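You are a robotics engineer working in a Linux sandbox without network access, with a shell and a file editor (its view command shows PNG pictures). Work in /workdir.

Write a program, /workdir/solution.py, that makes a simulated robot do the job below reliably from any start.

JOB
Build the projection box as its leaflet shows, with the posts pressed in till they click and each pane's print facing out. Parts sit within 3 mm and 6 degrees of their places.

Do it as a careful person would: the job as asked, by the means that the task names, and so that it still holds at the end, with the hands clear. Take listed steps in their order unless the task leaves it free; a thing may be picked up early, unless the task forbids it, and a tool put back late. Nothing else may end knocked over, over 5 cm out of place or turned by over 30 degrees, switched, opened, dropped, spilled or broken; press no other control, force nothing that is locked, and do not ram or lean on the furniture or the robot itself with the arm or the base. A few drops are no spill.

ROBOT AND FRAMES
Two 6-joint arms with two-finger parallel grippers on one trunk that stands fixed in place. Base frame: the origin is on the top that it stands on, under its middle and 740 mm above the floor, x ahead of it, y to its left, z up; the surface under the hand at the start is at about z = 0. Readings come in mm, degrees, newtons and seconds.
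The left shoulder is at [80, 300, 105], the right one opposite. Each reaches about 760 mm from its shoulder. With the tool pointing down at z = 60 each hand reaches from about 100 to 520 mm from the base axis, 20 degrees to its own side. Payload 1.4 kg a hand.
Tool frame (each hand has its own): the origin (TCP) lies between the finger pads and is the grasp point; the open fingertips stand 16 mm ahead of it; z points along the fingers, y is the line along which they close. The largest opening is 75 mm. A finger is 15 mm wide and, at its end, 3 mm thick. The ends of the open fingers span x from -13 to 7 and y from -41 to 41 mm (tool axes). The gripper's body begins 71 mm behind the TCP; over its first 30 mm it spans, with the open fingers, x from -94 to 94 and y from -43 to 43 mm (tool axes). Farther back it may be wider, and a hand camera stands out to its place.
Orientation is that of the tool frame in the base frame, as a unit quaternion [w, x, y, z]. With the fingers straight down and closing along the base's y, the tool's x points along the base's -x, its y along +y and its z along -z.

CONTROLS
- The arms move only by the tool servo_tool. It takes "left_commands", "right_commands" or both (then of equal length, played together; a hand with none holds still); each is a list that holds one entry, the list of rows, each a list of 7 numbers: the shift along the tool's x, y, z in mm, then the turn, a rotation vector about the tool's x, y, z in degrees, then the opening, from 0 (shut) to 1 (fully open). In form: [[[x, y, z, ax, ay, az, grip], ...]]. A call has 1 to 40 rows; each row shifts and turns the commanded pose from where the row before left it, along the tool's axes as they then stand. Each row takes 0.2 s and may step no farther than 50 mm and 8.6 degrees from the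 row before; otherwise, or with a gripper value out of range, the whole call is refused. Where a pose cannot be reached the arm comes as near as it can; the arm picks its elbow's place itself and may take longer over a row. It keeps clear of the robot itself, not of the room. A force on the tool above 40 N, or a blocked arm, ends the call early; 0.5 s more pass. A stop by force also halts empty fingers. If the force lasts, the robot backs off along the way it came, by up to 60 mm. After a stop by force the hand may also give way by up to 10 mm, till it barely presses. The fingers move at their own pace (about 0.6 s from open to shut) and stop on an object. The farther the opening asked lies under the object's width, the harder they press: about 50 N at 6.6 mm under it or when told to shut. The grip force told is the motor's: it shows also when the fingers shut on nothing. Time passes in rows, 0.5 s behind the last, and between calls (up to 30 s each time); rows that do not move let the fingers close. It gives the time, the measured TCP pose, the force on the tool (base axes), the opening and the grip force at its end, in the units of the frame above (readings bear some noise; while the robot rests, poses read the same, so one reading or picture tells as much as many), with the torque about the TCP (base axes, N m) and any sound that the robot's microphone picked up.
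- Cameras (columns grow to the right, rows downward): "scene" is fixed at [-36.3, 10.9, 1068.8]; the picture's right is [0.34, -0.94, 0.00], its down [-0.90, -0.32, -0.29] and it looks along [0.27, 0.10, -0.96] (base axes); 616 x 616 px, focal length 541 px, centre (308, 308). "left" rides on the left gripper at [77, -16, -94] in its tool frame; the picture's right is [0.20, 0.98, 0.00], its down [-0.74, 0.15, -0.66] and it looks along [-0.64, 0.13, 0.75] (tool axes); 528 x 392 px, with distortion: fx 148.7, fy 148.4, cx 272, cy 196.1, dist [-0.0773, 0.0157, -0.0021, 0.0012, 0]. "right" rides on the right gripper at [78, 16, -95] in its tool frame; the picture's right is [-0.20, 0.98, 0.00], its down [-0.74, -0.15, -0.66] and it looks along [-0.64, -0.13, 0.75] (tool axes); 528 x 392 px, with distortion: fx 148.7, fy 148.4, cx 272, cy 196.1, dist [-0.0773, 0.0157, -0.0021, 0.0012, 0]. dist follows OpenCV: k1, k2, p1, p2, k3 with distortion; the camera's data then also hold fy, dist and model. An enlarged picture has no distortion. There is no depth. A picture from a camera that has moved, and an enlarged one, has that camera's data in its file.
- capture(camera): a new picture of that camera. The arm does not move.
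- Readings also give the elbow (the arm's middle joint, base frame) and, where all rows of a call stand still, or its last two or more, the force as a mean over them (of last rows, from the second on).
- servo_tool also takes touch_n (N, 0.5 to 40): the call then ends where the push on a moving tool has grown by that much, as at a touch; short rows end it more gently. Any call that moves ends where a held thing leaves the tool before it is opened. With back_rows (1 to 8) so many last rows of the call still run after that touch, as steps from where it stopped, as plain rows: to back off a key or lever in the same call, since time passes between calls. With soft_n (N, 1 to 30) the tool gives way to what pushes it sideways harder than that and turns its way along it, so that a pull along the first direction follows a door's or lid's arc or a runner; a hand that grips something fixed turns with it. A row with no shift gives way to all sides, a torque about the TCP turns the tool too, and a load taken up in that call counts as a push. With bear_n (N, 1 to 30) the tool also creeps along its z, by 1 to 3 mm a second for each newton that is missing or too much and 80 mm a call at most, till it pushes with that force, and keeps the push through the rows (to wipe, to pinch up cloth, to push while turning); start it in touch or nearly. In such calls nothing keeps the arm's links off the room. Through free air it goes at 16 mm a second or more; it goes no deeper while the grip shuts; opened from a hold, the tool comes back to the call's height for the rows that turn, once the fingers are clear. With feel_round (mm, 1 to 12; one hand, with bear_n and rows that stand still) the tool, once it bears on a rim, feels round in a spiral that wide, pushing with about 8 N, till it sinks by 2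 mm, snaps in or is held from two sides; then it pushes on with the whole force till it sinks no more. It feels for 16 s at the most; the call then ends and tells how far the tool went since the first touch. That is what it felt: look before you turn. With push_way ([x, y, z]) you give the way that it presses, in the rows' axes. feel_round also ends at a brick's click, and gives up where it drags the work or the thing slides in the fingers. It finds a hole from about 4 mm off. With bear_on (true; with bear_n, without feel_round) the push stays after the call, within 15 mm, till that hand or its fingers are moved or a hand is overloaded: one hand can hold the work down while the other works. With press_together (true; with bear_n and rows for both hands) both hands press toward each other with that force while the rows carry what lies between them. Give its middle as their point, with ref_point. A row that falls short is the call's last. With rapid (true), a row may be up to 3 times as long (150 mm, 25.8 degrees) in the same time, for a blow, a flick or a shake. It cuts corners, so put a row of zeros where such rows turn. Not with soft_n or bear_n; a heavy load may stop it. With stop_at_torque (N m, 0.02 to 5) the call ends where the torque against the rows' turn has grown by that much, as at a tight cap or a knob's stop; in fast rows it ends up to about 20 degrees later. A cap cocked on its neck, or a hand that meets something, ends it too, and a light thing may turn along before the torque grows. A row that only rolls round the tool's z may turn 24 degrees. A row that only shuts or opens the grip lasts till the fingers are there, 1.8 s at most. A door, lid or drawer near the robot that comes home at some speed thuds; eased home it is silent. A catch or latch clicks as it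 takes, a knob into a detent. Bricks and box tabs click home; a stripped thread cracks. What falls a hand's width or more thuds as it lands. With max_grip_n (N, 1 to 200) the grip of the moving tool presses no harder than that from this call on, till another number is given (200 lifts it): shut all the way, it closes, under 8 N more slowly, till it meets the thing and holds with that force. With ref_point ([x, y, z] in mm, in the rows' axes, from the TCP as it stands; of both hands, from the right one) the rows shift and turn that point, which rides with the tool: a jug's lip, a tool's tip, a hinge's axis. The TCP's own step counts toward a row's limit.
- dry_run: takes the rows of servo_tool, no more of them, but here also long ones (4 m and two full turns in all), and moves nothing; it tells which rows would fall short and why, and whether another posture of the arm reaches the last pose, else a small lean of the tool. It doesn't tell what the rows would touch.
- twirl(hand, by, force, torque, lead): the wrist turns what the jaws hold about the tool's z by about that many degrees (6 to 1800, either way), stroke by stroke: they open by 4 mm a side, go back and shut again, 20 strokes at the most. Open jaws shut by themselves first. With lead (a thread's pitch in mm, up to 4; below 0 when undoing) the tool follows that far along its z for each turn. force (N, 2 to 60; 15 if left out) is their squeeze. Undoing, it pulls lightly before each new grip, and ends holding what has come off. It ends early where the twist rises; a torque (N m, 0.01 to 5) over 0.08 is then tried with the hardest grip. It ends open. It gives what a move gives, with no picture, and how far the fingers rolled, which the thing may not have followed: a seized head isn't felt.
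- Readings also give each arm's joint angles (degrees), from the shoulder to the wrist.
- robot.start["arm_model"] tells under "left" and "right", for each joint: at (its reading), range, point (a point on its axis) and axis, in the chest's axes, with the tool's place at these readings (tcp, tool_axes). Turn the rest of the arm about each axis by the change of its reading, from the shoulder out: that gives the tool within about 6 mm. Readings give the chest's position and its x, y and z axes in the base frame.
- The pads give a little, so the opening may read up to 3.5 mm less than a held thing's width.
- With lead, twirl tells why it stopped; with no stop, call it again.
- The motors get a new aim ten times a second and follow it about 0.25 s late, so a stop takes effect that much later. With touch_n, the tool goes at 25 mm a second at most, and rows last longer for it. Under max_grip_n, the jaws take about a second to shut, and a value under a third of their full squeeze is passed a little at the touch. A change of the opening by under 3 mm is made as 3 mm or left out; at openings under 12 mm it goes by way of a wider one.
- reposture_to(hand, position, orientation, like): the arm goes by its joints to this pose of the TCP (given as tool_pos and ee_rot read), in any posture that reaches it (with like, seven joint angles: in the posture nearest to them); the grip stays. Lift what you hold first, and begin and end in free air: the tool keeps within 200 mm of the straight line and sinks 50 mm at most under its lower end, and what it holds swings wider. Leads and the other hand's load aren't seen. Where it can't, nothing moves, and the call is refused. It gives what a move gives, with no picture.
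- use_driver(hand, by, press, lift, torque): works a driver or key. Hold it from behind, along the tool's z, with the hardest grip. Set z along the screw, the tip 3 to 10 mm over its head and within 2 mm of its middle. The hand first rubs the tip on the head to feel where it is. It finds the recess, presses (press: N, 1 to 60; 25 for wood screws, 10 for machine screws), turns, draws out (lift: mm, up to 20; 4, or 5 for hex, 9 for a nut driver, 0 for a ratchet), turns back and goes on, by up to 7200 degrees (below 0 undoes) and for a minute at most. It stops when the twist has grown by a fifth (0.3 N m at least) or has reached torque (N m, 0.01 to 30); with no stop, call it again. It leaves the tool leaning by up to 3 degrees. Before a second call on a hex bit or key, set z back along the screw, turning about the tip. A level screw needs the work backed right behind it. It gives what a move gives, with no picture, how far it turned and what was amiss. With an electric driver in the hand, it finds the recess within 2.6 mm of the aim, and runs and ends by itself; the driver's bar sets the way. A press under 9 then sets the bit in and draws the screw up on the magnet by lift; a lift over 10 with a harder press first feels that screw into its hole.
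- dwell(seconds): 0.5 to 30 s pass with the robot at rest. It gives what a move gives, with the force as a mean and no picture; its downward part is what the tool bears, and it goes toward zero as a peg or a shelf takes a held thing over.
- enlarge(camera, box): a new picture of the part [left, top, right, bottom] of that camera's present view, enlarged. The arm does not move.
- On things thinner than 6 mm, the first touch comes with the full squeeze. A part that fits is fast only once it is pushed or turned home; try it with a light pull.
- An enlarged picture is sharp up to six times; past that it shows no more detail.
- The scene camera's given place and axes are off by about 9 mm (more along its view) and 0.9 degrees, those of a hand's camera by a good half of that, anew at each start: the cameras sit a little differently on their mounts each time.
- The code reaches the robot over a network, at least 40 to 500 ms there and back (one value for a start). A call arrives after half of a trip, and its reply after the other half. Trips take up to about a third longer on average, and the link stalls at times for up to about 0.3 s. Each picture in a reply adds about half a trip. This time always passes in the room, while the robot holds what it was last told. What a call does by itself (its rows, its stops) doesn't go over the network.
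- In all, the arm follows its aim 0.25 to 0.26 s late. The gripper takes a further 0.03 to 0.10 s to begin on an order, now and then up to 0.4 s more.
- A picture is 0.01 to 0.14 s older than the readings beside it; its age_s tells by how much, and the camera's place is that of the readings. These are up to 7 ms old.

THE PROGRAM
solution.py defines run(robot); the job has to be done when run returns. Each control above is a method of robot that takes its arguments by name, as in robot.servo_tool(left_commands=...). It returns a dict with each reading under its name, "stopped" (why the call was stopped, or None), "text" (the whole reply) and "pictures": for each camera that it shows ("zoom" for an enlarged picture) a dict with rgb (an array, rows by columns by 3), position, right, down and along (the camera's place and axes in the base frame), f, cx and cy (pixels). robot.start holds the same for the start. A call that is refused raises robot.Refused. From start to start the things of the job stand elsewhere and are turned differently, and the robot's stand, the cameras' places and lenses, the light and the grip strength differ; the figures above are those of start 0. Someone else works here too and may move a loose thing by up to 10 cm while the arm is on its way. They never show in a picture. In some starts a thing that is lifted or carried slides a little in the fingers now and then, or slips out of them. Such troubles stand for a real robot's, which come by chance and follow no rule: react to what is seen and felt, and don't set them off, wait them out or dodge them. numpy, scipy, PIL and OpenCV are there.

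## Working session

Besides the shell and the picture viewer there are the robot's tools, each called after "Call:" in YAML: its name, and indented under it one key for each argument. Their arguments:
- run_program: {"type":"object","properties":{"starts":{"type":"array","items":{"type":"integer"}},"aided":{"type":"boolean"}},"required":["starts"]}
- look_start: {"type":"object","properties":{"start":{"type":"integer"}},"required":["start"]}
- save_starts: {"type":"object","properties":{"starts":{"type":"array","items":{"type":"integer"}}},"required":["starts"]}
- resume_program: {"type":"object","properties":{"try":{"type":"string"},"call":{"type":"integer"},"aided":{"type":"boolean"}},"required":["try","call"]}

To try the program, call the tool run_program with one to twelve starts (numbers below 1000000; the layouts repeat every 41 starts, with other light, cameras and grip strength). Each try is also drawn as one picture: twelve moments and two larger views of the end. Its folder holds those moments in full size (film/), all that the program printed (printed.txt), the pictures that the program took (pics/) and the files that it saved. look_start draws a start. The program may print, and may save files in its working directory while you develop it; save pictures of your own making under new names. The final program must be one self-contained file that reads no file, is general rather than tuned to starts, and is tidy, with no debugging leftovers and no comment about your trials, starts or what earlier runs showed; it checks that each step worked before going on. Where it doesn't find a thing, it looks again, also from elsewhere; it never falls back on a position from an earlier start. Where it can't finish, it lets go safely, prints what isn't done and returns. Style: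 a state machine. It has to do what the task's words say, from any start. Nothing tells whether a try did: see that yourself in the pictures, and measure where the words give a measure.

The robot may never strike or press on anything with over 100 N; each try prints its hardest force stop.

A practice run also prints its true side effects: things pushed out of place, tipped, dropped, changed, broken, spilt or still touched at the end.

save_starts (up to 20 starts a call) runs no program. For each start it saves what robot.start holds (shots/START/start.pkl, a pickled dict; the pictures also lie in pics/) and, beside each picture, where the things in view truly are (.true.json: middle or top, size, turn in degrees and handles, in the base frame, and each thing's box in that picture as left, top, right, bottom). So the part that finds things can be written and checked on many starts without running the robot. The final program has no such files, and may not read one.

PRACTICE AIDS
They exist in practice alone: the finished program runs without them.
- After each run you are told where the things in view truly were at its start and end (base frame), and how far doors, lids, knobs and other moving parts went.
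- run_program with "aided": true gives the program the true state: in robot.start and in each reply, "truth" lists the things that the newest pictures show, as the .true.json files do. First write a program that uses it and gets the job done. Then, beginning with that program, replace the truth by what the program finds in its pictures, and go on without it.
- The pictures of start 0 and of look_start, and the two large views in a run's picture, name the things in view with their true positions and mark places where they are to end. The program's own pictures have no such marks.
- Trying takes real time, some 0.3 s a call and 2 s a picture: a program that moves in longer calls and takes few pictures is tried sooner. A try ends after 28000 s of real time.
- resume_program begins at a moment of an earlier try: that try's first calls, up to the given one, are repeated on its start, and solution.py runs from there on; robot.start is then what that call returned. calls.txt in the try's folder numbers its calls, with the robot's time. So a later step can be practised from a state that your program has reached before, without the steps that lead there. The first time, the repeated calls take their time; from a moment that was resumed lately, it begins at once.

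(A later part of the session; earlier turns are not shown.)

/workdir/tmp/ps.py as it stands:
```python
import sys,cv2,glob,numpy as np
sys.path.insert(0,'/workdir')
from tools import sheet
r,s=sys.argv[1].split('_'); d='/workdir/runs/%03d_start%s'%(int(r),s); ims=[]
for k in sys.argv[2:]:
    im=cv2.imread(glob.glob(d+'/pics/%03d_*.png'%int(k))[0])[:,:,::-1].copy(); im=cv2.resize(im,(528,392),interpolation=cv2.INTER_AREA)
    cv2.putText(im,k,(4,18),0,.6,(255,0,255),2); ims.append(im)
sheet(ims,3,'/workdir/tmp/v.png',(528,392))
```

View /workdir/tmp/v.png

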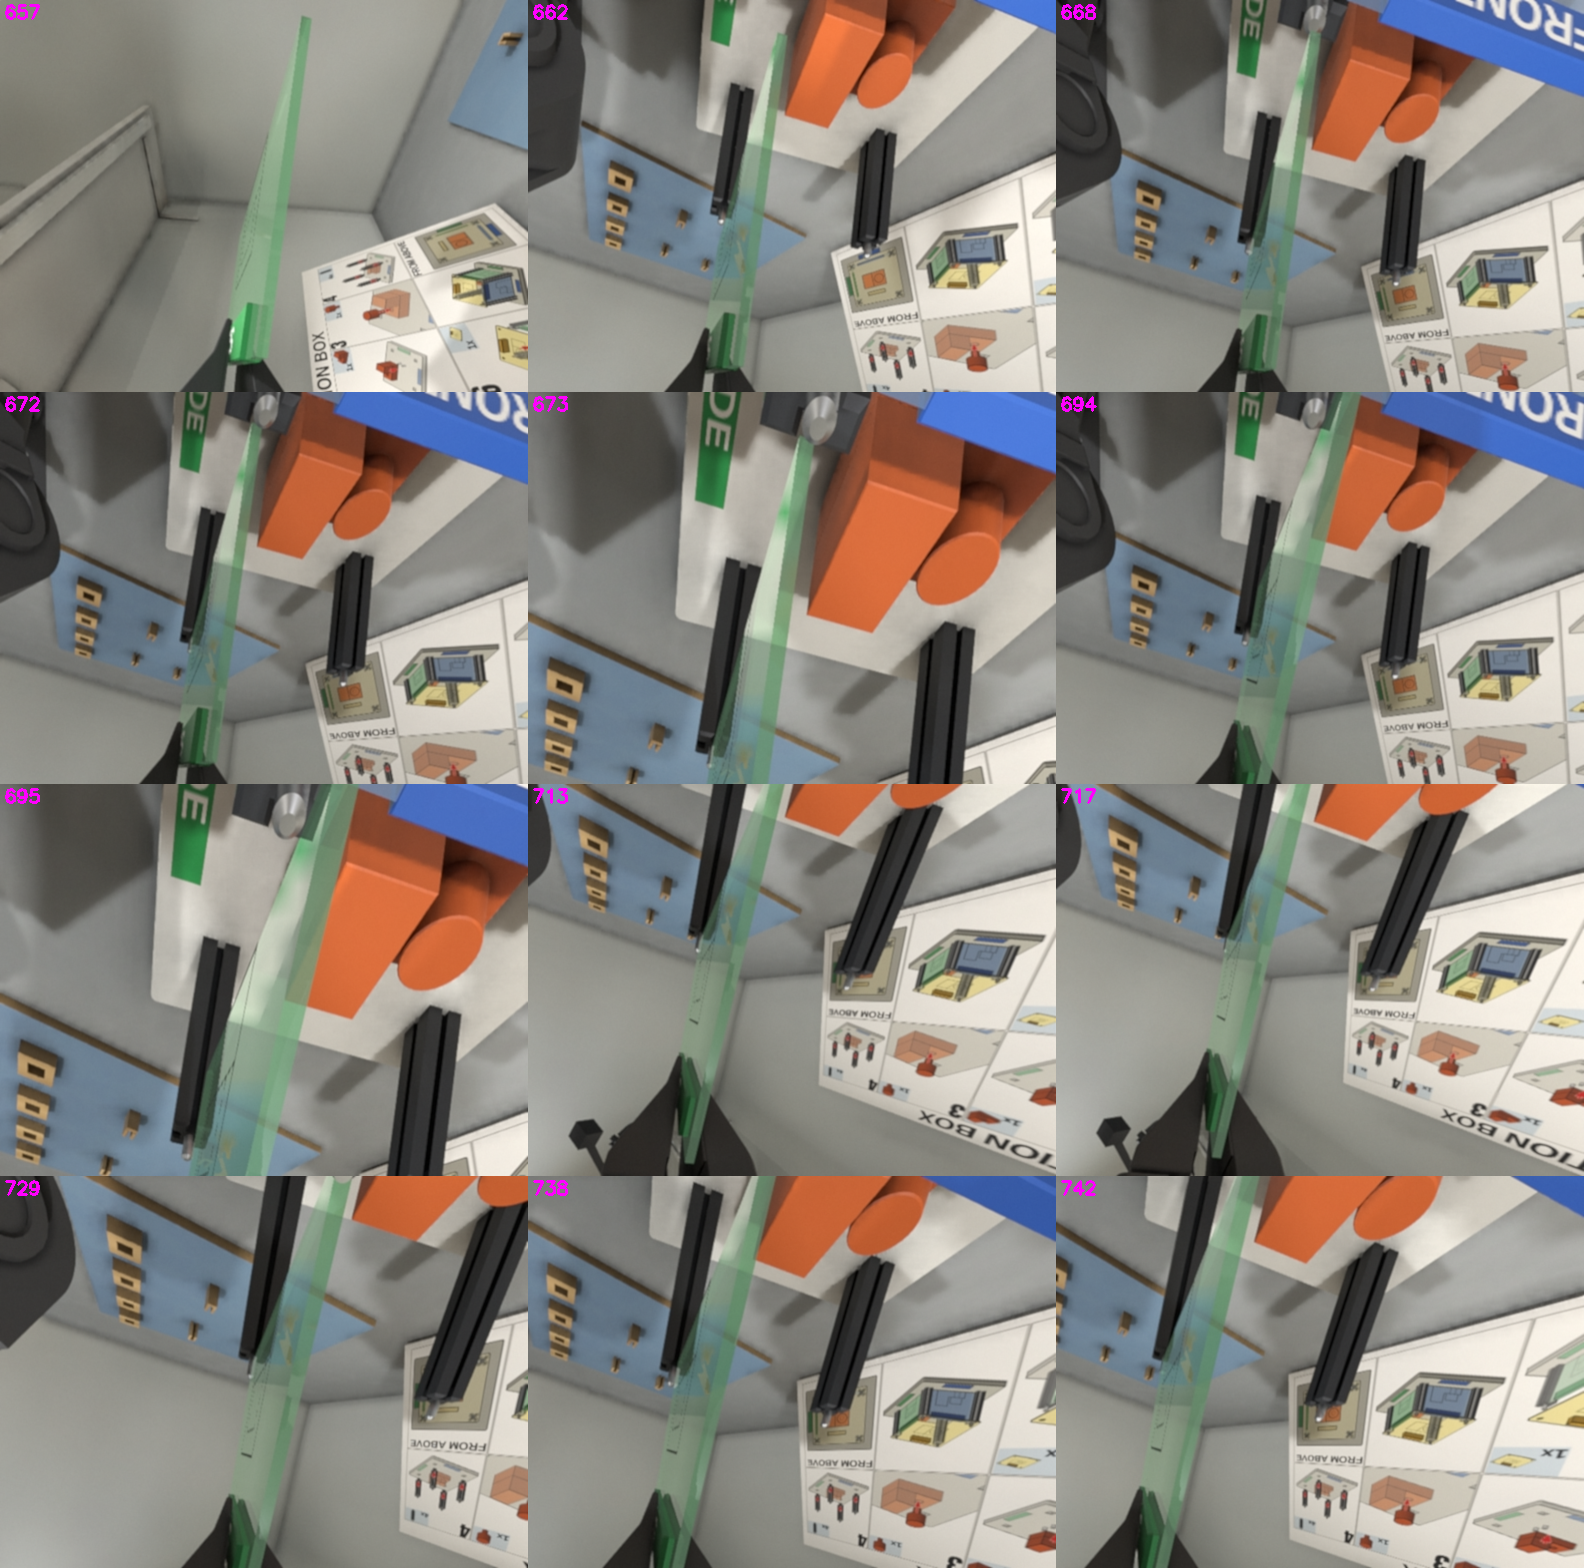

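```bash
cd /workdir && python3 tmp/ps.py 57_1034 754 778 796 802 839 855 860 866 871 903 912 921 && cp tmp/v.png tmp/v1.png && python3 tmp/ps.py 57_1034 925 929 937 943 947 959 963 968 979 986 990 922 && cat src/h_plan.py
```

```text
# ----------------------------------------------------------------------------- choosing grasps and hand-overs

HAND_OVER_COST = 2.5


class Plan:
    """The hands and grasps by which a part passes from where it is to its seat; the meetings are its poses at the hand-overs."""

    def __init__(self, thing, cost, holds, meetings, turn, spare):
        self.thing, self.cost, self.holds, self.meetings, self.turn, self.spare = thing, cost, holds, meetings, turn, spare


class Planner:
    """Finds the cheapest chain of grasps for a part; a hand-over is worked out only once it lies on the best chain."""

    def __init__(self, cell, thing, daring=0.0):
        self.cell, self.thing, self.shape, self.daring = cell, thing, thing.shape, daring
        self.boxes, self.spare = cell.boxes([thing]), APPROACH / (1 + 0.7 * daring)
        self.meetings, self.pools = {}, {}

    def space(self, arm, width, other=np.zeros((0, 4)), floor=0.0, load=np.zeros((0, 4))):
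        return Space(arm.side, self.cell.calibration, self.boxes, other, min(width, OPENING), load, floor)

    def rate(self, arm, tools, spare, floor, daring, other=np.zeros((0, 4))):
        """The cost of each grasp for which the tool has to pass through these poses, and the postures."""
        shape = self.shape
        q = arm.readings(np.stack(tools, 1))
        gaps = np.full(len(q), -999.0)
        for width in np.unique(shape.widths):
            some = (room(q).min(1) > 0) & (shape.widths == width)
            if some.any():
                gaps[some] = np.minimum(*(self.space(arm, w, other, floor).clearance(q[some]).min(1) for w in (width, width + spare)))
        costs = tightness(room(q).min(1) + 2 * daring, 5, 4) + tightness(gaps + 2 * daring, 1.5, 4)
        return costs + shape.costs + self.thing.grudges[arm.side], q

    def pick_costs(self, arm):
        shape, T, other = self.shape, self.thing.T, self.cell.other(arm)
        tools = [raised(T, h) @ shape.grasps for h in (0, self.thing.lift)]
        tools += [T @ shape.grasps @ backed((shape.ways + STAND_OFF) * f) for f in (0.5, 1)]
        lowest = apply(T, shape.corners)[:, 2].min()
        floor = np.clip(lowest - 4, min(lowest, 0), 8)
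        parked = self.cell.spheres(other, PARK[other.side], OPENING, False) + (0, 0, 0, 15)
        costs = self.rate(arm, tools, self.spare, floor, self.daring, parked)[0]
        tips = np.array([placed(hand_spheres(arm.side, w + self.spare)[:TIPS], G) for G, w in zip(tools[0], shape.widths)])
        costs += 0.7 * np.maximum(2 - gap_to(self.cell.racks(), tips), 0)
        return np.where((shape.bearings > 0) & (tools[0][:, 2, 2] > -0.85), np.inf, costs)

    def seat_costs(self, arm, seat, grasps):
        """The costs of mounting the part by each grasp, and the best of the part's like turns for each.
        More is dared with the grasp that the hand has now, since it never is quite the one that was planned."""
        costs, daring = [], self.daring + (np.arange(len(grasps)) == arm.grasp) * (arm.load is self.thing)
        for turn in self.shape.turns:
            T = self.cell.calibration.base() @ seat.T @ turn
            tools = [raised(T, h) @ grasps for h in (0, seat.depth / 2, seat.depth + RISE)]
            cost, q = self.rate(arm, tools + [moved(tools[0], self.shape.rises[:, None] * EZ)], RELEASE, 0.0, daring)
            cost += 0.012 * np.arccos(np.clip(-grasps[:, 2, 2], -1, 1)) / DEG
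            some = np.isfinite(cost)
            if some.any():
                aims = pressing(arm.side, q[some, 0], inv(grasps[some])[:, :3, 3], seat.forces[-1])
                hand = placed(hand_spheres(arm.side, 20), forward(arm.side, aims))
                gaps = np.minimum(own_gap(link_spheres(arm.side, aims), hand), gap_to(self.cell.stand, hand) + 15)
                cramped = tightness(room(aims) + daring[some], 1, 2) + tightness(gaps + 2 * daring[some], 7, 5)
                cost[some] += cramped if seat.clicks else np.minimum(cramped, 4) / 2
            costs.append(cost)
        return np.min(costs, 0), np.argmin(costs, 0)

    def pass_costs(self, giver, grasps):
        """A first guess of the cost of a hand-over from each grasp to each other one."""
        shape, count = self.shape, len(grasps)
        hands = [np.array([placed(hand_spheres(side, w + RELEASE), G) for G, w in zip(all_grasps, shape.widths)])
                 for side, all_grasps in ((giver.side, grasps), (-giver.side, shape.grasps))]
        facing = grasps[:, :3, 2] @ shape.grasps[:, :3, 2].T
        gaps = np.zeros((count, count))
        for k, row in enumerate(facing < 0.65):
            if row.any():
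                gaps[k, row] = gap_between(hands[1][row], hands[0][k])
        gaps[:, shape.bearings > 0] = 0
        return HAND_OVER_COST + tightness(gaps, 6, 6) + 0.8 * abs(facing + 0.3) + shape.costs + self.thing.grudges[-giver.side]

    def meeting(self, giver, G, k):
        """The cost of passing the part from the giver's grasp G to the other hand's grasp k, and the part's pose for it."""
        taker, shape, calibration = self.cell.other(giver), self.shape, self.cell.calibration
        if giver.side not in self.pools:
            q = RANDOM.uniform((0, -45, 25, -75, 15, -105), (100, 50, 160, 75, 165, 105), (60000, 6))
            near = abs(forward(giver.side, q)[:, :3, 3] - (330, 0, 300)) < (110, 190, 100)
            q = q[near.all(1)][:5000]
            self.pools[giver.side] = q, calibration.tool(giver.side, q)
        q, tools = self.pools[giver.side]
        across = inv(G) @ shape.grasps[k]
        rough = room(inverse(taker.side, tools @ across) - calibration.values[taker.side][:6])
        best = np.argsort(-np.minimum(rough, room(q)))[:12]
        best = best[rough[best] > 5]
        ways = np.array([0, 0.5, 1])
        coming = taker.readings((tools[best] @ across)[:, None] @ backed(ways * (shape.ways[k] + STAND_OFF)))
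        leaving = giver.readings(tools[best][:, None] @ backed(ways * 50))
        costs = tightness(np.minimum(room(coming), room(leaving)).min(1), 4, 5)
        width = min(shape.widths[k] + APPROACH, OPENING)
        for n in np.flatnonzero(np.isfinite(costs)):
            T = tools[best[n]] @ inv(G)
            held = self.cell.spheres(giver, leaving[n, 0], 20, False), self.cell.spheres(taker, coming[n, 0], width, False)
            close = min(self.space(taker, width, held[0]).clearance(coming[n]).min(),
                        self.space(giver, 30, held[1]).clearance(leaving[n]).min())
            wide = min(self.space(taker, width, floor=120).clearance(coming[n]).min(),
                       self.space(giver, 30, floor=120).clearance(leaving[n]).min(), self.boxes.distance(apply(T, shape.corners)).min())
            costs[n] += tightness(close, 5, 6) + tightness(wide, 22, 10)
        if not np.isfinite(costs).any():
            return np.inf, None
        return costs.min(), tools[best[costs.argmin()]] @ inv(G)

    def plan(self, seat, limit=np.inf):
        """The best plan that costs less than the limit, or None."""
        cell, shape = self.cell, self.shape
        holder = next((arm for arm in cell.arms if arm.load is self.thing), None)
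        grasps = [shape.grasps.copy() for _ in cell.arms]
        starts = [np.full(len(shape.grasps), np.inf) if holder else self.pick_costs(arm) for arm in cell.arms]
        if holder:
            grasps[cell.arms.index(holder)][holder.grasp] = inv(holder.hold)
            starts[cell.arms.index(holder)][holder.grasp] = 0.0
        ends, turns = zip(*(self.seat_costs(arm, seat, G) for arm, G in zip(cell.arms, grasps)))
        passes = None
        for _ in range(500):
            cost, holds = self.cheapest(starts, passes, ends)
            if passes is None and min(cost, limit) > np.min(starts) + np.min(ends) + HAND_OVER_COST:
                passes = [self.pass_costs(arm, G) for arm, G in zip(cell.arms, grasps)]
                continue
            if not cost < limit:
                return None
            links = [(a, i, k) for (a, i), (_, k) in zip(holds, holds[1:])]
            fresh = [link for link in links if link not in self.meetings]
            if not fresh:
                a, k = holds[-1]
                return Plan(self.thing, cost, [(cell.arms[a], k) for a, k in holds],
                            [self.meetings[link][1] for link in links], shape.turns[turns[a][k]], self.spare)
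            for a, i, k in fresh:
                self.meetings[a, i, k] = self.meeting(cell.arms[a], grasps[a][i], k)
                passes[a][i, k] += max(self.meetings[a, i, k][0] - 1.5, 0)
        return None

    @staticmethod
    def cheapest(starts, passes, ends):
        """The cheapest chain of (arm, grasp) with at most three hand-overs."""
        best = np.inf, []
        for first in (0, 1):
            arm, costs, trail = first, starts[first], []
            for _ in range(4 if passes else 1):
                k = int((costs + ends[arm]).argmin())
                if costs[k] + ends[arm][k] < best[0]:
                    holds = [(arm, k)]
                    for before in trail[::-1]:
                        holds.insert(0, (1 - holds[0][0], int(before[holds[0][1]])))
                    best = costs[k] + ends[arm][k], holds
                if passes:
                    table = costs[:, None] + passes[arm]
                    trail.append(table.argmin(0))
                    arm, costs = 1 - arm, table.min(0)
        return best
```

View /workdir/tmp/v1.png

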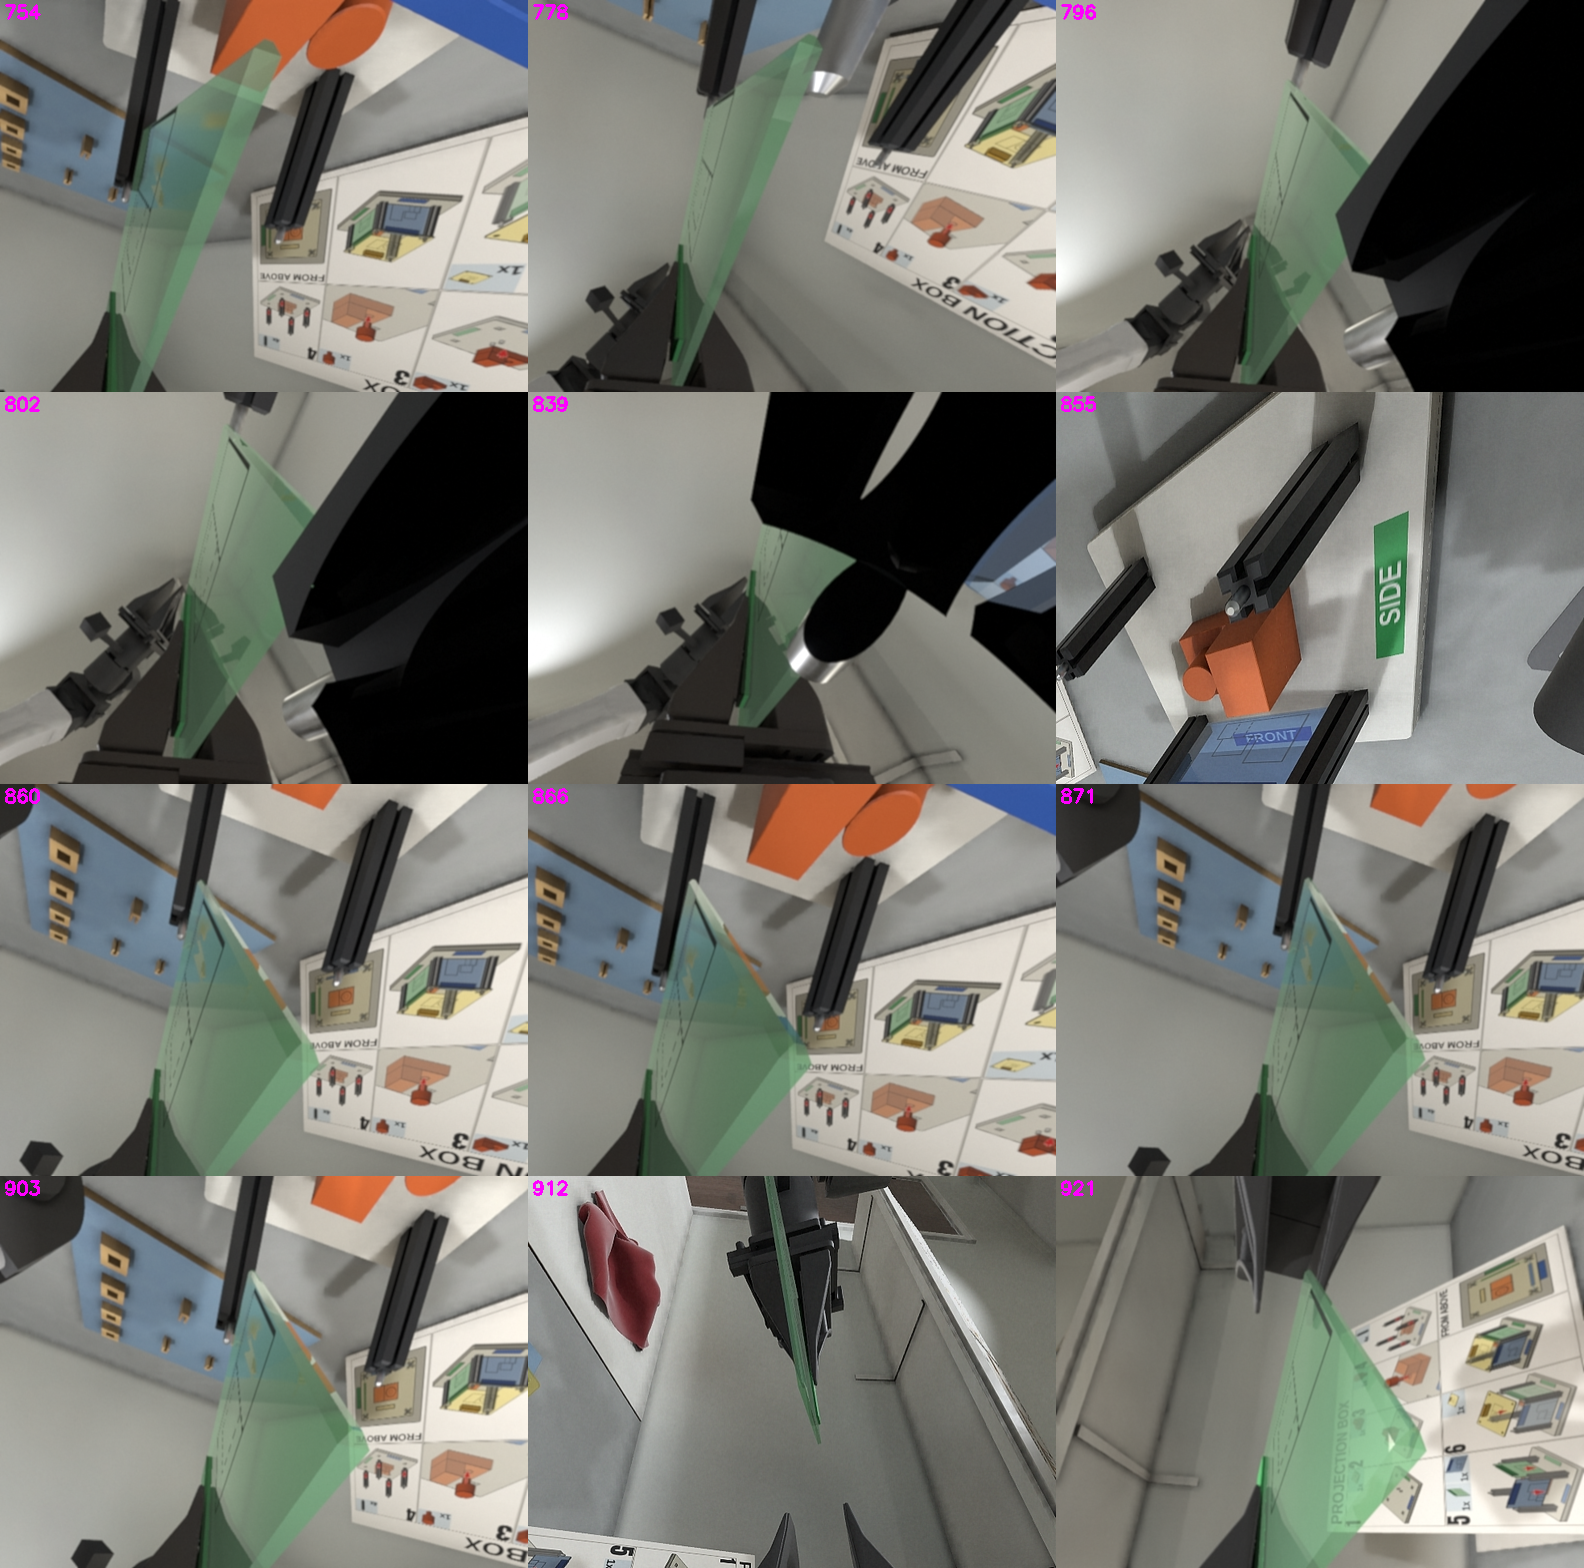

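View /workdir/tmp/v.png

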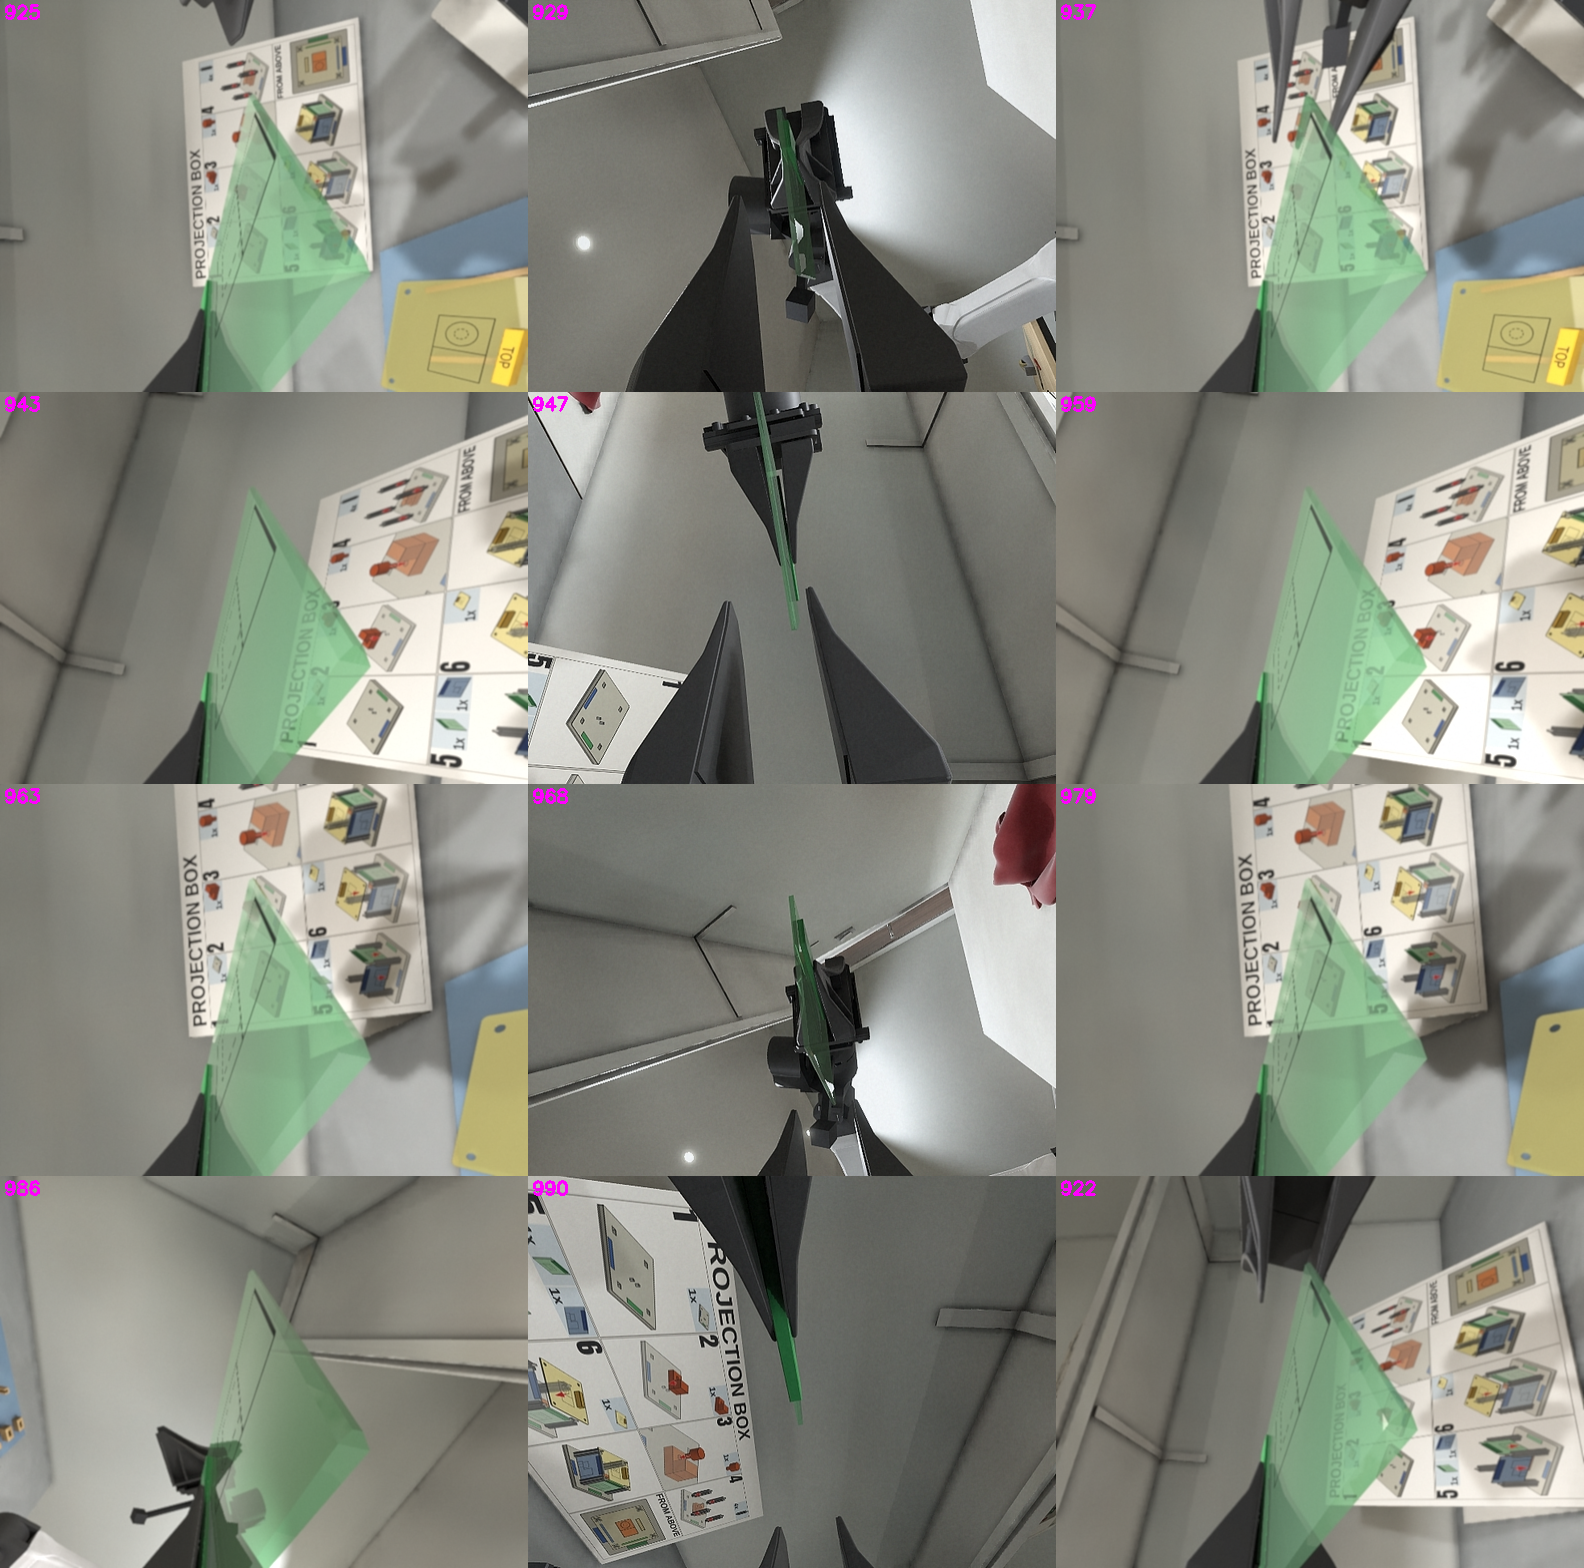

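```bash
cd /workdir && sed -n '150,311p' src/b_vision.py; grep -n "def plate\|def pane\|def front_shape\|def side_shape\|def top_shape" src/f_shapes.py; ls -d runs/*_start9 runs/*_start50 runs/*_start296 2>/dev/null; ls runs/*_start9/ck 2>/dev/null | grep -c present
```

```text
        rows = np.concatenate(rows)
        sight = unit(eye - rows[:, :3])
        facing = np.column_stack([(rows[:, k:k + 3] * sight).sum(1) for k in (9, 12)])
        marks = (rows[:, 9:12] == rows[:, 12:15]).all(1)
        kinds = np.where(facing.min(1) > 0, rows[:, 16], rows[:, 15]).astype(int)
        keep = ((facing.max(1) > np.where(kinds == STROKE, 0.25, 0.03)) | ~rows[:, 9:15].any(1)) & (kinds >= 0)
        rows, kinds, marks = rows[keep], kinds[keep], marks[keep]
        P, solid = rows[:, :3], self.opaque.grown(-0.15)
        beyond = P - 0.6 * unit(rows[:, 6:9])
        kinds[~marks & (solid + (blockers or Boxes())).hit(eye, beyond, 1.0, 9.0) & (kinds != DARK)] = CREASE
        keep = ~solid.hit(eye, P, 0.0, 1 - 0.8 / norm(eye))
        if blockers is not None:
            keep &= ~blockers.hit(eye, P, 0.0, 1 - 2.0 / norm(eye))
        return P[keep], rows[keep, 3:6], rows[keep, 6:9], kinds[keep]


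def in_view(model, picture, X, blockers):
    """The share of a model's edges toward the camera that are neither hidden nor outside the picture."""
    eye = inv(X)[:3, 3]
    shown = picture.holds(picture.project(apply(X, model.visible(eye, blockers.at(inv(X)))[0])), 3)
    return shown.sum() / max(len(model.visible(eye)[0]), 1)


class Edges:
    """A model's visible edges in one picture, thinned to a given spacing in pixels."""

    def __init__(self, visible, picture, X, spacing, margin=3):
        P, tangent, inward, kinds = visible
        centre = apply(X, P)
        uv = picture.project(centre)
        along = picture.project(apply(X, P + tangent)) - uv
        inside = picture.holds(uv, margin) & (centre[:, 2] > 15)
        count = np.floor(np.cumsum(np.minimum(norm(along), spacing) * inside) / spacing)
        keep = np.diff(count, prepend=0) > 0
        normal = unit(along[keep] @ np.array([[0, 1], [-1, 0]]))
        toward = picture.project(apply(X, P[keep] + inward[keep])) - uv[keep]
        self.normal = normal * np.where((normal * toward).sum(1) < 0, -1, 1)[:, None]
        self.P, self.uv, self.kinds, self.picture = P[keep], uv[keep], kinds[keep], picture

    def strengths(self, X, sigma):
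        """How strongly the blurred picture shows each edge, for a stack of poses."""
        uv = self.picture.project(apply(X, self.P))
        gap = self.normal * (1.0 + sigma)
        jump = ((self.picture.read(uv + gap, sigma) - self.picture.read(uv - gap, sigma)) * EDGE_WEIGHTS[self.kinds]).sum(-1)
        jump = np.where(self.kinds == CREASE, 0.5 * abs(jump), jump) * (self.kinds != STROKE)
        return np.tanh(jump) * self.picture.holds(uv, 0)

    def peaks(self, reach):
        """Offsets along the normal and strengths of the three best edges in the picture near each point."""
        s = np.arange(-reach - 3, reach + 3.1, 0.5)
        side = self.normal @ np.array([[0, 1], [-1, 0]])
        line = self.uv[:, None] + s[:, None] * self.normal[:, None]
        colour = sum(self.picture.read(line + k * side[:, None], 0.7) for k in (-1.5, 0, 1.5)) / 3
        level = (colour * EDGE_WEIGHTS[self.kinds][:, None]).sum(-1)
        jump = level[:, 7:-3] - level[:, 3:-7]
        jump = np.where((self.kinds == CREASE)[:, None], abs(jump), jump)
        dip = np.minimum(level[:, 10:], level[:, :-10]) * 0.5 + (level[:, 10:] + level[:, :-10]) * 0.25 - level[:, 5:-5]
        response = np.where((self.kinds == STROKE)[:, None], dip, jump)
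        a, b, c = response[:, :-2], response[:, 1:-1], response[:, 2:]
        height = np.where((b > a) & (b >= c) & (b > 0.25), b, 0)
        best = np.argsort(-np.tanh(height) * (1 - 0.5 * abs(s[6:-6]) / reach), 1)[:, :3]
        strengths = np.tanh(np.take_along_axis(height, best, 1))
        # The exact place comes from plain brightness, since the logarithm shifts an edge toward its darker side.
        rows, near = np.arange(len(best))[:, None, None], best[..., None] + np.arange(2, 11)
        light = np.exp(GAMMA * colour)
        rise = light[rows, near + 2] - light[rows, near - 2]
        slope = (rise * rise[:, :, 4:5]).sum(-1)
        slope = np.where((self.kinds == STROKE)[:, None, None], np.pad(response, ((0, 0), (5, 5)))[rows, near], slope)
        k = 2 + slope[..., 2:7].argmax(-1)[..., None]
        a, b, c = (np.take_along_axis(slope, k + d, -1)[..., 0] for d in (-1, 0, 1))
        return s[best + 2 + k[..., 0]] + 0.25 * np.clip((c - a) / np.maximum(2 * b - a - c, 1e-6), -1, 1), strengths

    def errors(self, X):
        """How far each point has moved along its normal at pose X, and how that changes with a twist."""
        C = apply(X, self.P)
        n = self.normal * self.picture.f
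        slope = np.column_stack([n, -(n * C[:, :2]).sum(1) / C[:, 2]]) / C[:, 2:] @ X[:3, :3]
        moved_by = ((self.picture.project(C) - self.uv) * self.normal).sum(1)
        return moved_by, np.column_stack([slope, np.cross(self.P, slope) * DEG])


class Fit:
    """A pose in the camera's frame, its covariance, the number of edge points in view and the share of them found."""

    def __init__(self, X, cov, count, share, doubt):
        self.X, self.cov, self.count, self.share, self.doubt = X, cov, count, share, doubt
        self.score = share * min(count / 60, 1) ** 0.5 - 0.004 * doubt
        self.evidence = count * (2 * share - 1)

    def error(self):
        """The covariance with what the edges' residuals do not tell: above all, distance is less sure."""
        ray = np.r_[inv(self.X)[:3, 3], 0, 0, 0]
        return 3 * self.cov + spread(0.2, 0.25) + np.outer(ray, ray) * 0.007 ** 2


def refine(model, pictures, X, prior, cov, blockers, reaches):
    """Pulls the model's edges onto the pictures' edges."""
    pull = np.linalg.inv(cov)
    information, count, share = pull, 0, 0.0
    for reach in reaches:
        visible = model.visible(inv(X)[:3, 3], blockers and blockers.at(inv(X)))
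        sets = [e for e in (Edges(visible, p, X, 4.0 if reach < 5 else 6.0) for p in pictures) if len(e.P)]
        if not sets:
            return Fit(X, cov, 0, 0.0, 0.0)
        places, strengths = (np.concatenate(v) for v in zip(*(e.peaks(reach) for e in sets)))
        for sigma in np.maximum(reach * np.array([0.55, 0.4, 0.3, 0.25]), 0.7):
            moved_by, J = (np.concatenate(v) for v in zip(*(e.errors(X) for e in sets)))
            gaps = places - moved_by[:, None]
            votes = strengths ** 2 * np.exp(-0.5 * (gaps / sigma) ** 2)
            total = votes.sum(1)
            gap = (votes * gaps).sum(1) / np.maximum(total, 1e-9)
            weight = total / (total + 0.15) / max(1.2, 0.6 * sigma) ** 2
            information = pull + J.T @ (J * weight[:, None])
            X = X @ step(np.linalg.solve(information, J.T @ (weight * gap) - pull @ twist(inv(prior) @ X)))
        count, share = len(gap), float(((abs(gaps) < 1.3) & (strengths > 0.3)).any(1).mean())
    away = twist(inv(prior) @ X)
    return Fit(X, np.linalg.inv(information), count, share, away @ pull @ away)


def search(model, picture, prior, cov, blockers, keep, tries):
    """The few most promising poses round a prior, by sampling ever closer round the best so far."""
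    edges = Edges(model.visible(inv(prior)[:3, 3], blockers and blockers.at(inv(prior))), picture, prior, 4.0, -40)
    if len(edges.P) < 8:
        return []
    pick = np.linspace(0, len(edges.P) - 1, min(len(edges.P), 110)).astype(int)
    edges.P, edges.uv, edges.normal, edges.kinds = edges.P[pick], edges.uv[pick], edges.normal[pick], edges.kinds[pick]
    root = np.linalg.cholesky(cov)
    J = edges.errors(prior)[1] @ root
    effects, axes = np.linalg.eigh(J.T @ J / len(J))
    effects = np.sqrt(np.maximum(effects, 1e-9))
    if effects[-1] < 1.5:
        return [(1.0, prior)]
    seeds, scale = np.zeros((1, 6)), np.full(6, 1.2)
    for sigma in [s for s in (9, 5, 3) if s < 0.5 * effects[-1]] + [1.5]:
        z = np.r_[seeds, seeds[RANDOM.integers(len(seeds), size=tries)] + (RANDOM.normal(size=(tries, 6)) * scale) @ axes.T]
        scores = edges.strengths(prior @ step(z @ root.T), sigma).mean(1) - 0.004 * (z ** 2).sum(1)
        order = np.argsort(-scores)[:tries // 25]
        seeds, scores, scale = z[order], scores[order], np.minimum(0.6 * sigma / effects, 0.6)
    chosen = []
    for k, seed in enumerate(seeds):
        if len(chosen) < keep and all(norm((seed - seeds[c]) @ axes * effects) > 3 for c in chosen):
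            chosen.append(k)
    return [(scores[k], prior @ step(root @ seeds[k])) for k in chosen]


def fit(model, pictures, priors, cov, blockers=None, keep=4, tries=1200):
    """The best fit near any of the priors; the first picture is the widest. All poses are in the camera's frame."""
    def rough(X, prior):
        return refine(model, pictures[:1], X, prior, cov, blockers, (7, 4, 2.5)), prior

    starts = [(score, X, prior) for prior in priors for score, X in search(model, pictures[0], prior, cov, blockers, keep, tries)]
    starts = sorted(starts, key=lambda s: -s[0])[:keep + len(priors) // 3]
    fits = [rough(X, prior) for _, X, prior in starts + [(0.0, priors[0], priors[0])] * (len(priors) == 1 or not starts)]
    best, prior = max(fits, key=lambda r: r[0].score)
    if best.share < 0.93:
        fits += [rough(X, prior) for _, X in search(model, pictures[0], best.X, cov / 4, blockers, keep, tries)]
        best, prior = max(fits, key=lambda r: r[0].score)
    if len(pictures) == 1:
        return refine(model, pictures, best.X, prior, cov, blockers, (2.5,))
    others = [prior] + [X for _, X in search(model, pictures[1], prior, cov, blockers, 2, tries)]
    fits = [refine(model, pictures, X, prior, cov, blockers, (5, 3, 2.5) if X is best.X else (9, 5, 3, 2.5)) for X in [best.X] + others]
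    return max(fits, key=lambda f: f.score)
217:def pane_shape(solid_kind, sheet_kind, *strokes):
242:def front_shape():
247:def side_shape():
251:def top_shape():
runs/040_start9
runs/041_start9
runs/043_start9
18
```

```bash
cd /workdir && cat src/e_space.py | sed -n '55,146p'; sed -n '1,213p' src/d_arm.py | sed -n '8,60p'; cat tmp/ck.py
```

```text
def cubes(spheres, scale=0.8):
    return Boxes(pose(spheres[:, :3]), scale * spheres[:, 3:] * np.ones(3))


def tightness(value, least, scale):
    return np.where(value > least, 2.0 * np.exp(-(np.maximum(value, least) - least) / scale), np.inf)


class Space:
    """What one arm, with what it holds, can run into: boxes, the other arm's spheres, the table, low clutter and itself."""

    def __init__(self, side, calibration, boxes, other, width, load=np.zeros((0, 4)), floor=CLUTTER):
        self.side, self.calibration, self.boxes, self.other, self.floor = side, calibration, boxes, other, floor
        self.hand = np.r_[hand_spheres(side, width), load]
        self.bare = len(self.hand) - len(load)

    def clearance(self, q):
        q = np.nan_to_num(q, nan=90.0)
        links, hand = link_spheres(self.side, q), placed(self.hand, self.calibration.tool(self.side, q))
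        spheres = np.concatenate([links[..., 3:, :], hand], -2)
        low = hand[..., 2] - hand[..., 3]
        gaps = [gap_to(self.boxes, spheres), own_gap(links, hand),
                low[..., :TIPS].min(-1) - self.floor, low[..., TIPS:self.bare].min(-1) - CLUTTER,
                low[..., self.bare:].min(-1, initial=999) - self.floor, (links[..., 5:, 2] - links[..., 5:, 3]).min(-1) - CLUTTER]
        if len(self.other):
            gaps.append(gap_between(np.concatenate([links[..., 3:, :] + THICKER, hand], -2), self.other))
        return np.min(gaps, 0)


class Router:
    """Finds a way between two postures that keeps a margin, except near its ends."""

    WEIGHTS = np.array([7.0, 7.0, 6.0, 4.5, 3.5, 2.2])

    def __init__(self, space, start, goal, margin=25.0):
        self.space, self.ends, self.margin = space, np.array([start, goal]), margin
        self.slack = np.minimum(space.clearance(self.ends), margin) - 1.5

    def length(self, a, b):
        return norm((b - a) * self.WEIGHTS)

    def free(self, a, b):
        """How far the straight way from a to b is free, as a fraction."""
        t = np.linspace(0, 1, int(self.length(a, b) / 14) + 2)
        q = a + (b - a) * t[:, None]
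        need = np.minimum((self.slack + 0.12 * self.length(q[:, None], self.ends)).min(1), self.margin)
        bad = self.space.clearance(q) < need
        return t[max(bad.argmax() - 2, 0)] if bad.any() else 1.0

    def route(self, tries=400):
        start, goal = self.ends
        if self.free(start, goal) == 1:
            return [goal]
        trees = [([start], [-1]), ([goal], [-1])]
        for k in range(tries):
            if k % 3:
                q = self.ends[k % 2] + RANDOM.normal(size=6) * RANDOM.choice((60, 150, 300)) / self.WEIGHTS
            else:
                q = start + (goal - start) * RANDOM.random() + (0, -20, -20, 0, 0, 0) + RANDOM.normal(size=6) * 100 / self.WEIGHTS
            q = np.clip(q, np.maximum(LIMITS[:, 0] + 4, (-110, -60, 10, -80, 10, -114)), LIMITS[:, 1] - 4)
            for turn, (nodes, parents) in enumerate(trees[::1 if k % 2 else -1]):
                near = int(self.length(np.array(nodes), q).argmin())
                part = self.free(nodes[near], q)
                if part == 0:
                    break
                q = nodes[near] + (q - nodes[near]) * part
                nodes.append(q)
                parents.append(near)
                if turn == 1 and part == 1:
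                    return self.shortened(self.branch(*trees[0])[::-1] + self.branch(*trees[1])[1:])[1:]
        return None

    @staticmethod
    def branch(nodes, parents):
        k, path = len(nodes) - 1, []
        while k >= 0:
            path.append(nodes[k])
            k = parents[k]
        return path

    def shortened(self, path):
        for _ in range(25):
            if len(path) > 2:
                i, j = np.sort(RANDOM.choice(len(path) - 1, 2, replace=False))
                a, b = (path[k] + (path[k + 1] - path[k]) * RANDOM.random() for k in (i, j))
                if self.free(a, b) == 1:
                    path = path[:i + 1] + [a, b] + path[j + 1:]
        short, k = [path[0]], 0
        while k < len(path) - 1:
            k = next((j for j in range(len(path) - 1, k + 1, -1) if self.free(path[k], path[j]) == 1), k + 1)
            short.append(path[k])
        return short
OPENING, SHUT = 75.0, 1.0


class Trouble(Exception):
    """A step did not go as it should."""


def camera_pose(data):
    u, _, v = np.linalg.svd(np.array([data["right"], data["down"], data["along"]], float).T)
    return pose(data["position"], u @ v)


def read_pose(reply, name):
    w, x, y, z = reply[name + "_ee_rot"]
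    return pose(reply[name + "_tool_pos"], Rotation.from_quat([x, y, z, w]).as_matrix())


def sinking(side, q, point):
    """How far a point of the tool's frame sinks (mm) per degree of each joint."""
    heights = forward(side, q[..., None, :] + np.r_[np.zeros((1, 6)), 0.01 * np.eye(6)])[..., 2, :]
    heights = (heights[..., :3] * point[..., None, :]).sum(-1) + heights[..., 3]
    return (heights[..., :1] - heights[..., 1:]) / 0.01


def pressing(side, q, point, force):
    """The aim at which the soft joints, held at q, push straight down at that point with that force."""
    rates = sinking(side, q, point)
    return q + rates * force / 1000 / DEG / STIFFNESS + np.tanh(rates) * FRICTION_LAG


class Eye:
    """A camera: the fixed one, or as part of an arm that of its hand."""

    def __init__(self, robot, name):
        self.robot, self.name, self.lens = robot, name, robot.start["pictures"][name]
        self.mounted = camera_pose(self.lens)

    @property
    def camera(self):
        return self.mounted

    def doubt(self):
        return spread(6, 0.5)

    def shoot(self, points=np.zeros((0, 3)), margin=6):
        """A picture of the whole view, or one enlarged round these points of the camera's frame."""
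        lens, points = self.lens, points[points[:, 2] > 0.35 * norm(points)]
        if not len(points):
            return Picture(self.robot.capture(camera=self.name)["pictures"][self.name])
        size = np.array(lens["rgb"].shape[1::-1])
        K = np.array([[lens["f"], 0, lens["cx"]], [0, lens.get("fy", lens["f"]), lens["cy"]], [0, 0, 1]], float)
        uv = cv2.projectPoints(points, np.zeros(3), np.zeros(3), K, np.array(lens.get("dist", np.zeros(5)), float))[0][:, 0]
        lo, hi = np.clip(uv.min(0) - margin, 0, size), np.clip(uv.max(0) + margin, 0, size)
import sys; sys.path[:0]=['/workdir','/workdir/tmp']
from dev import *
class Upk(pickle.Unpickler):
    def persistent_load(s,i): return None
def ck(run,name):
    return Upk(open('/workdir/runs/%03d_start%s/ck/%s.pkl'%(int(run.split('_')[0]),run.split('_')[1],name),'rb')).load()[0]
```

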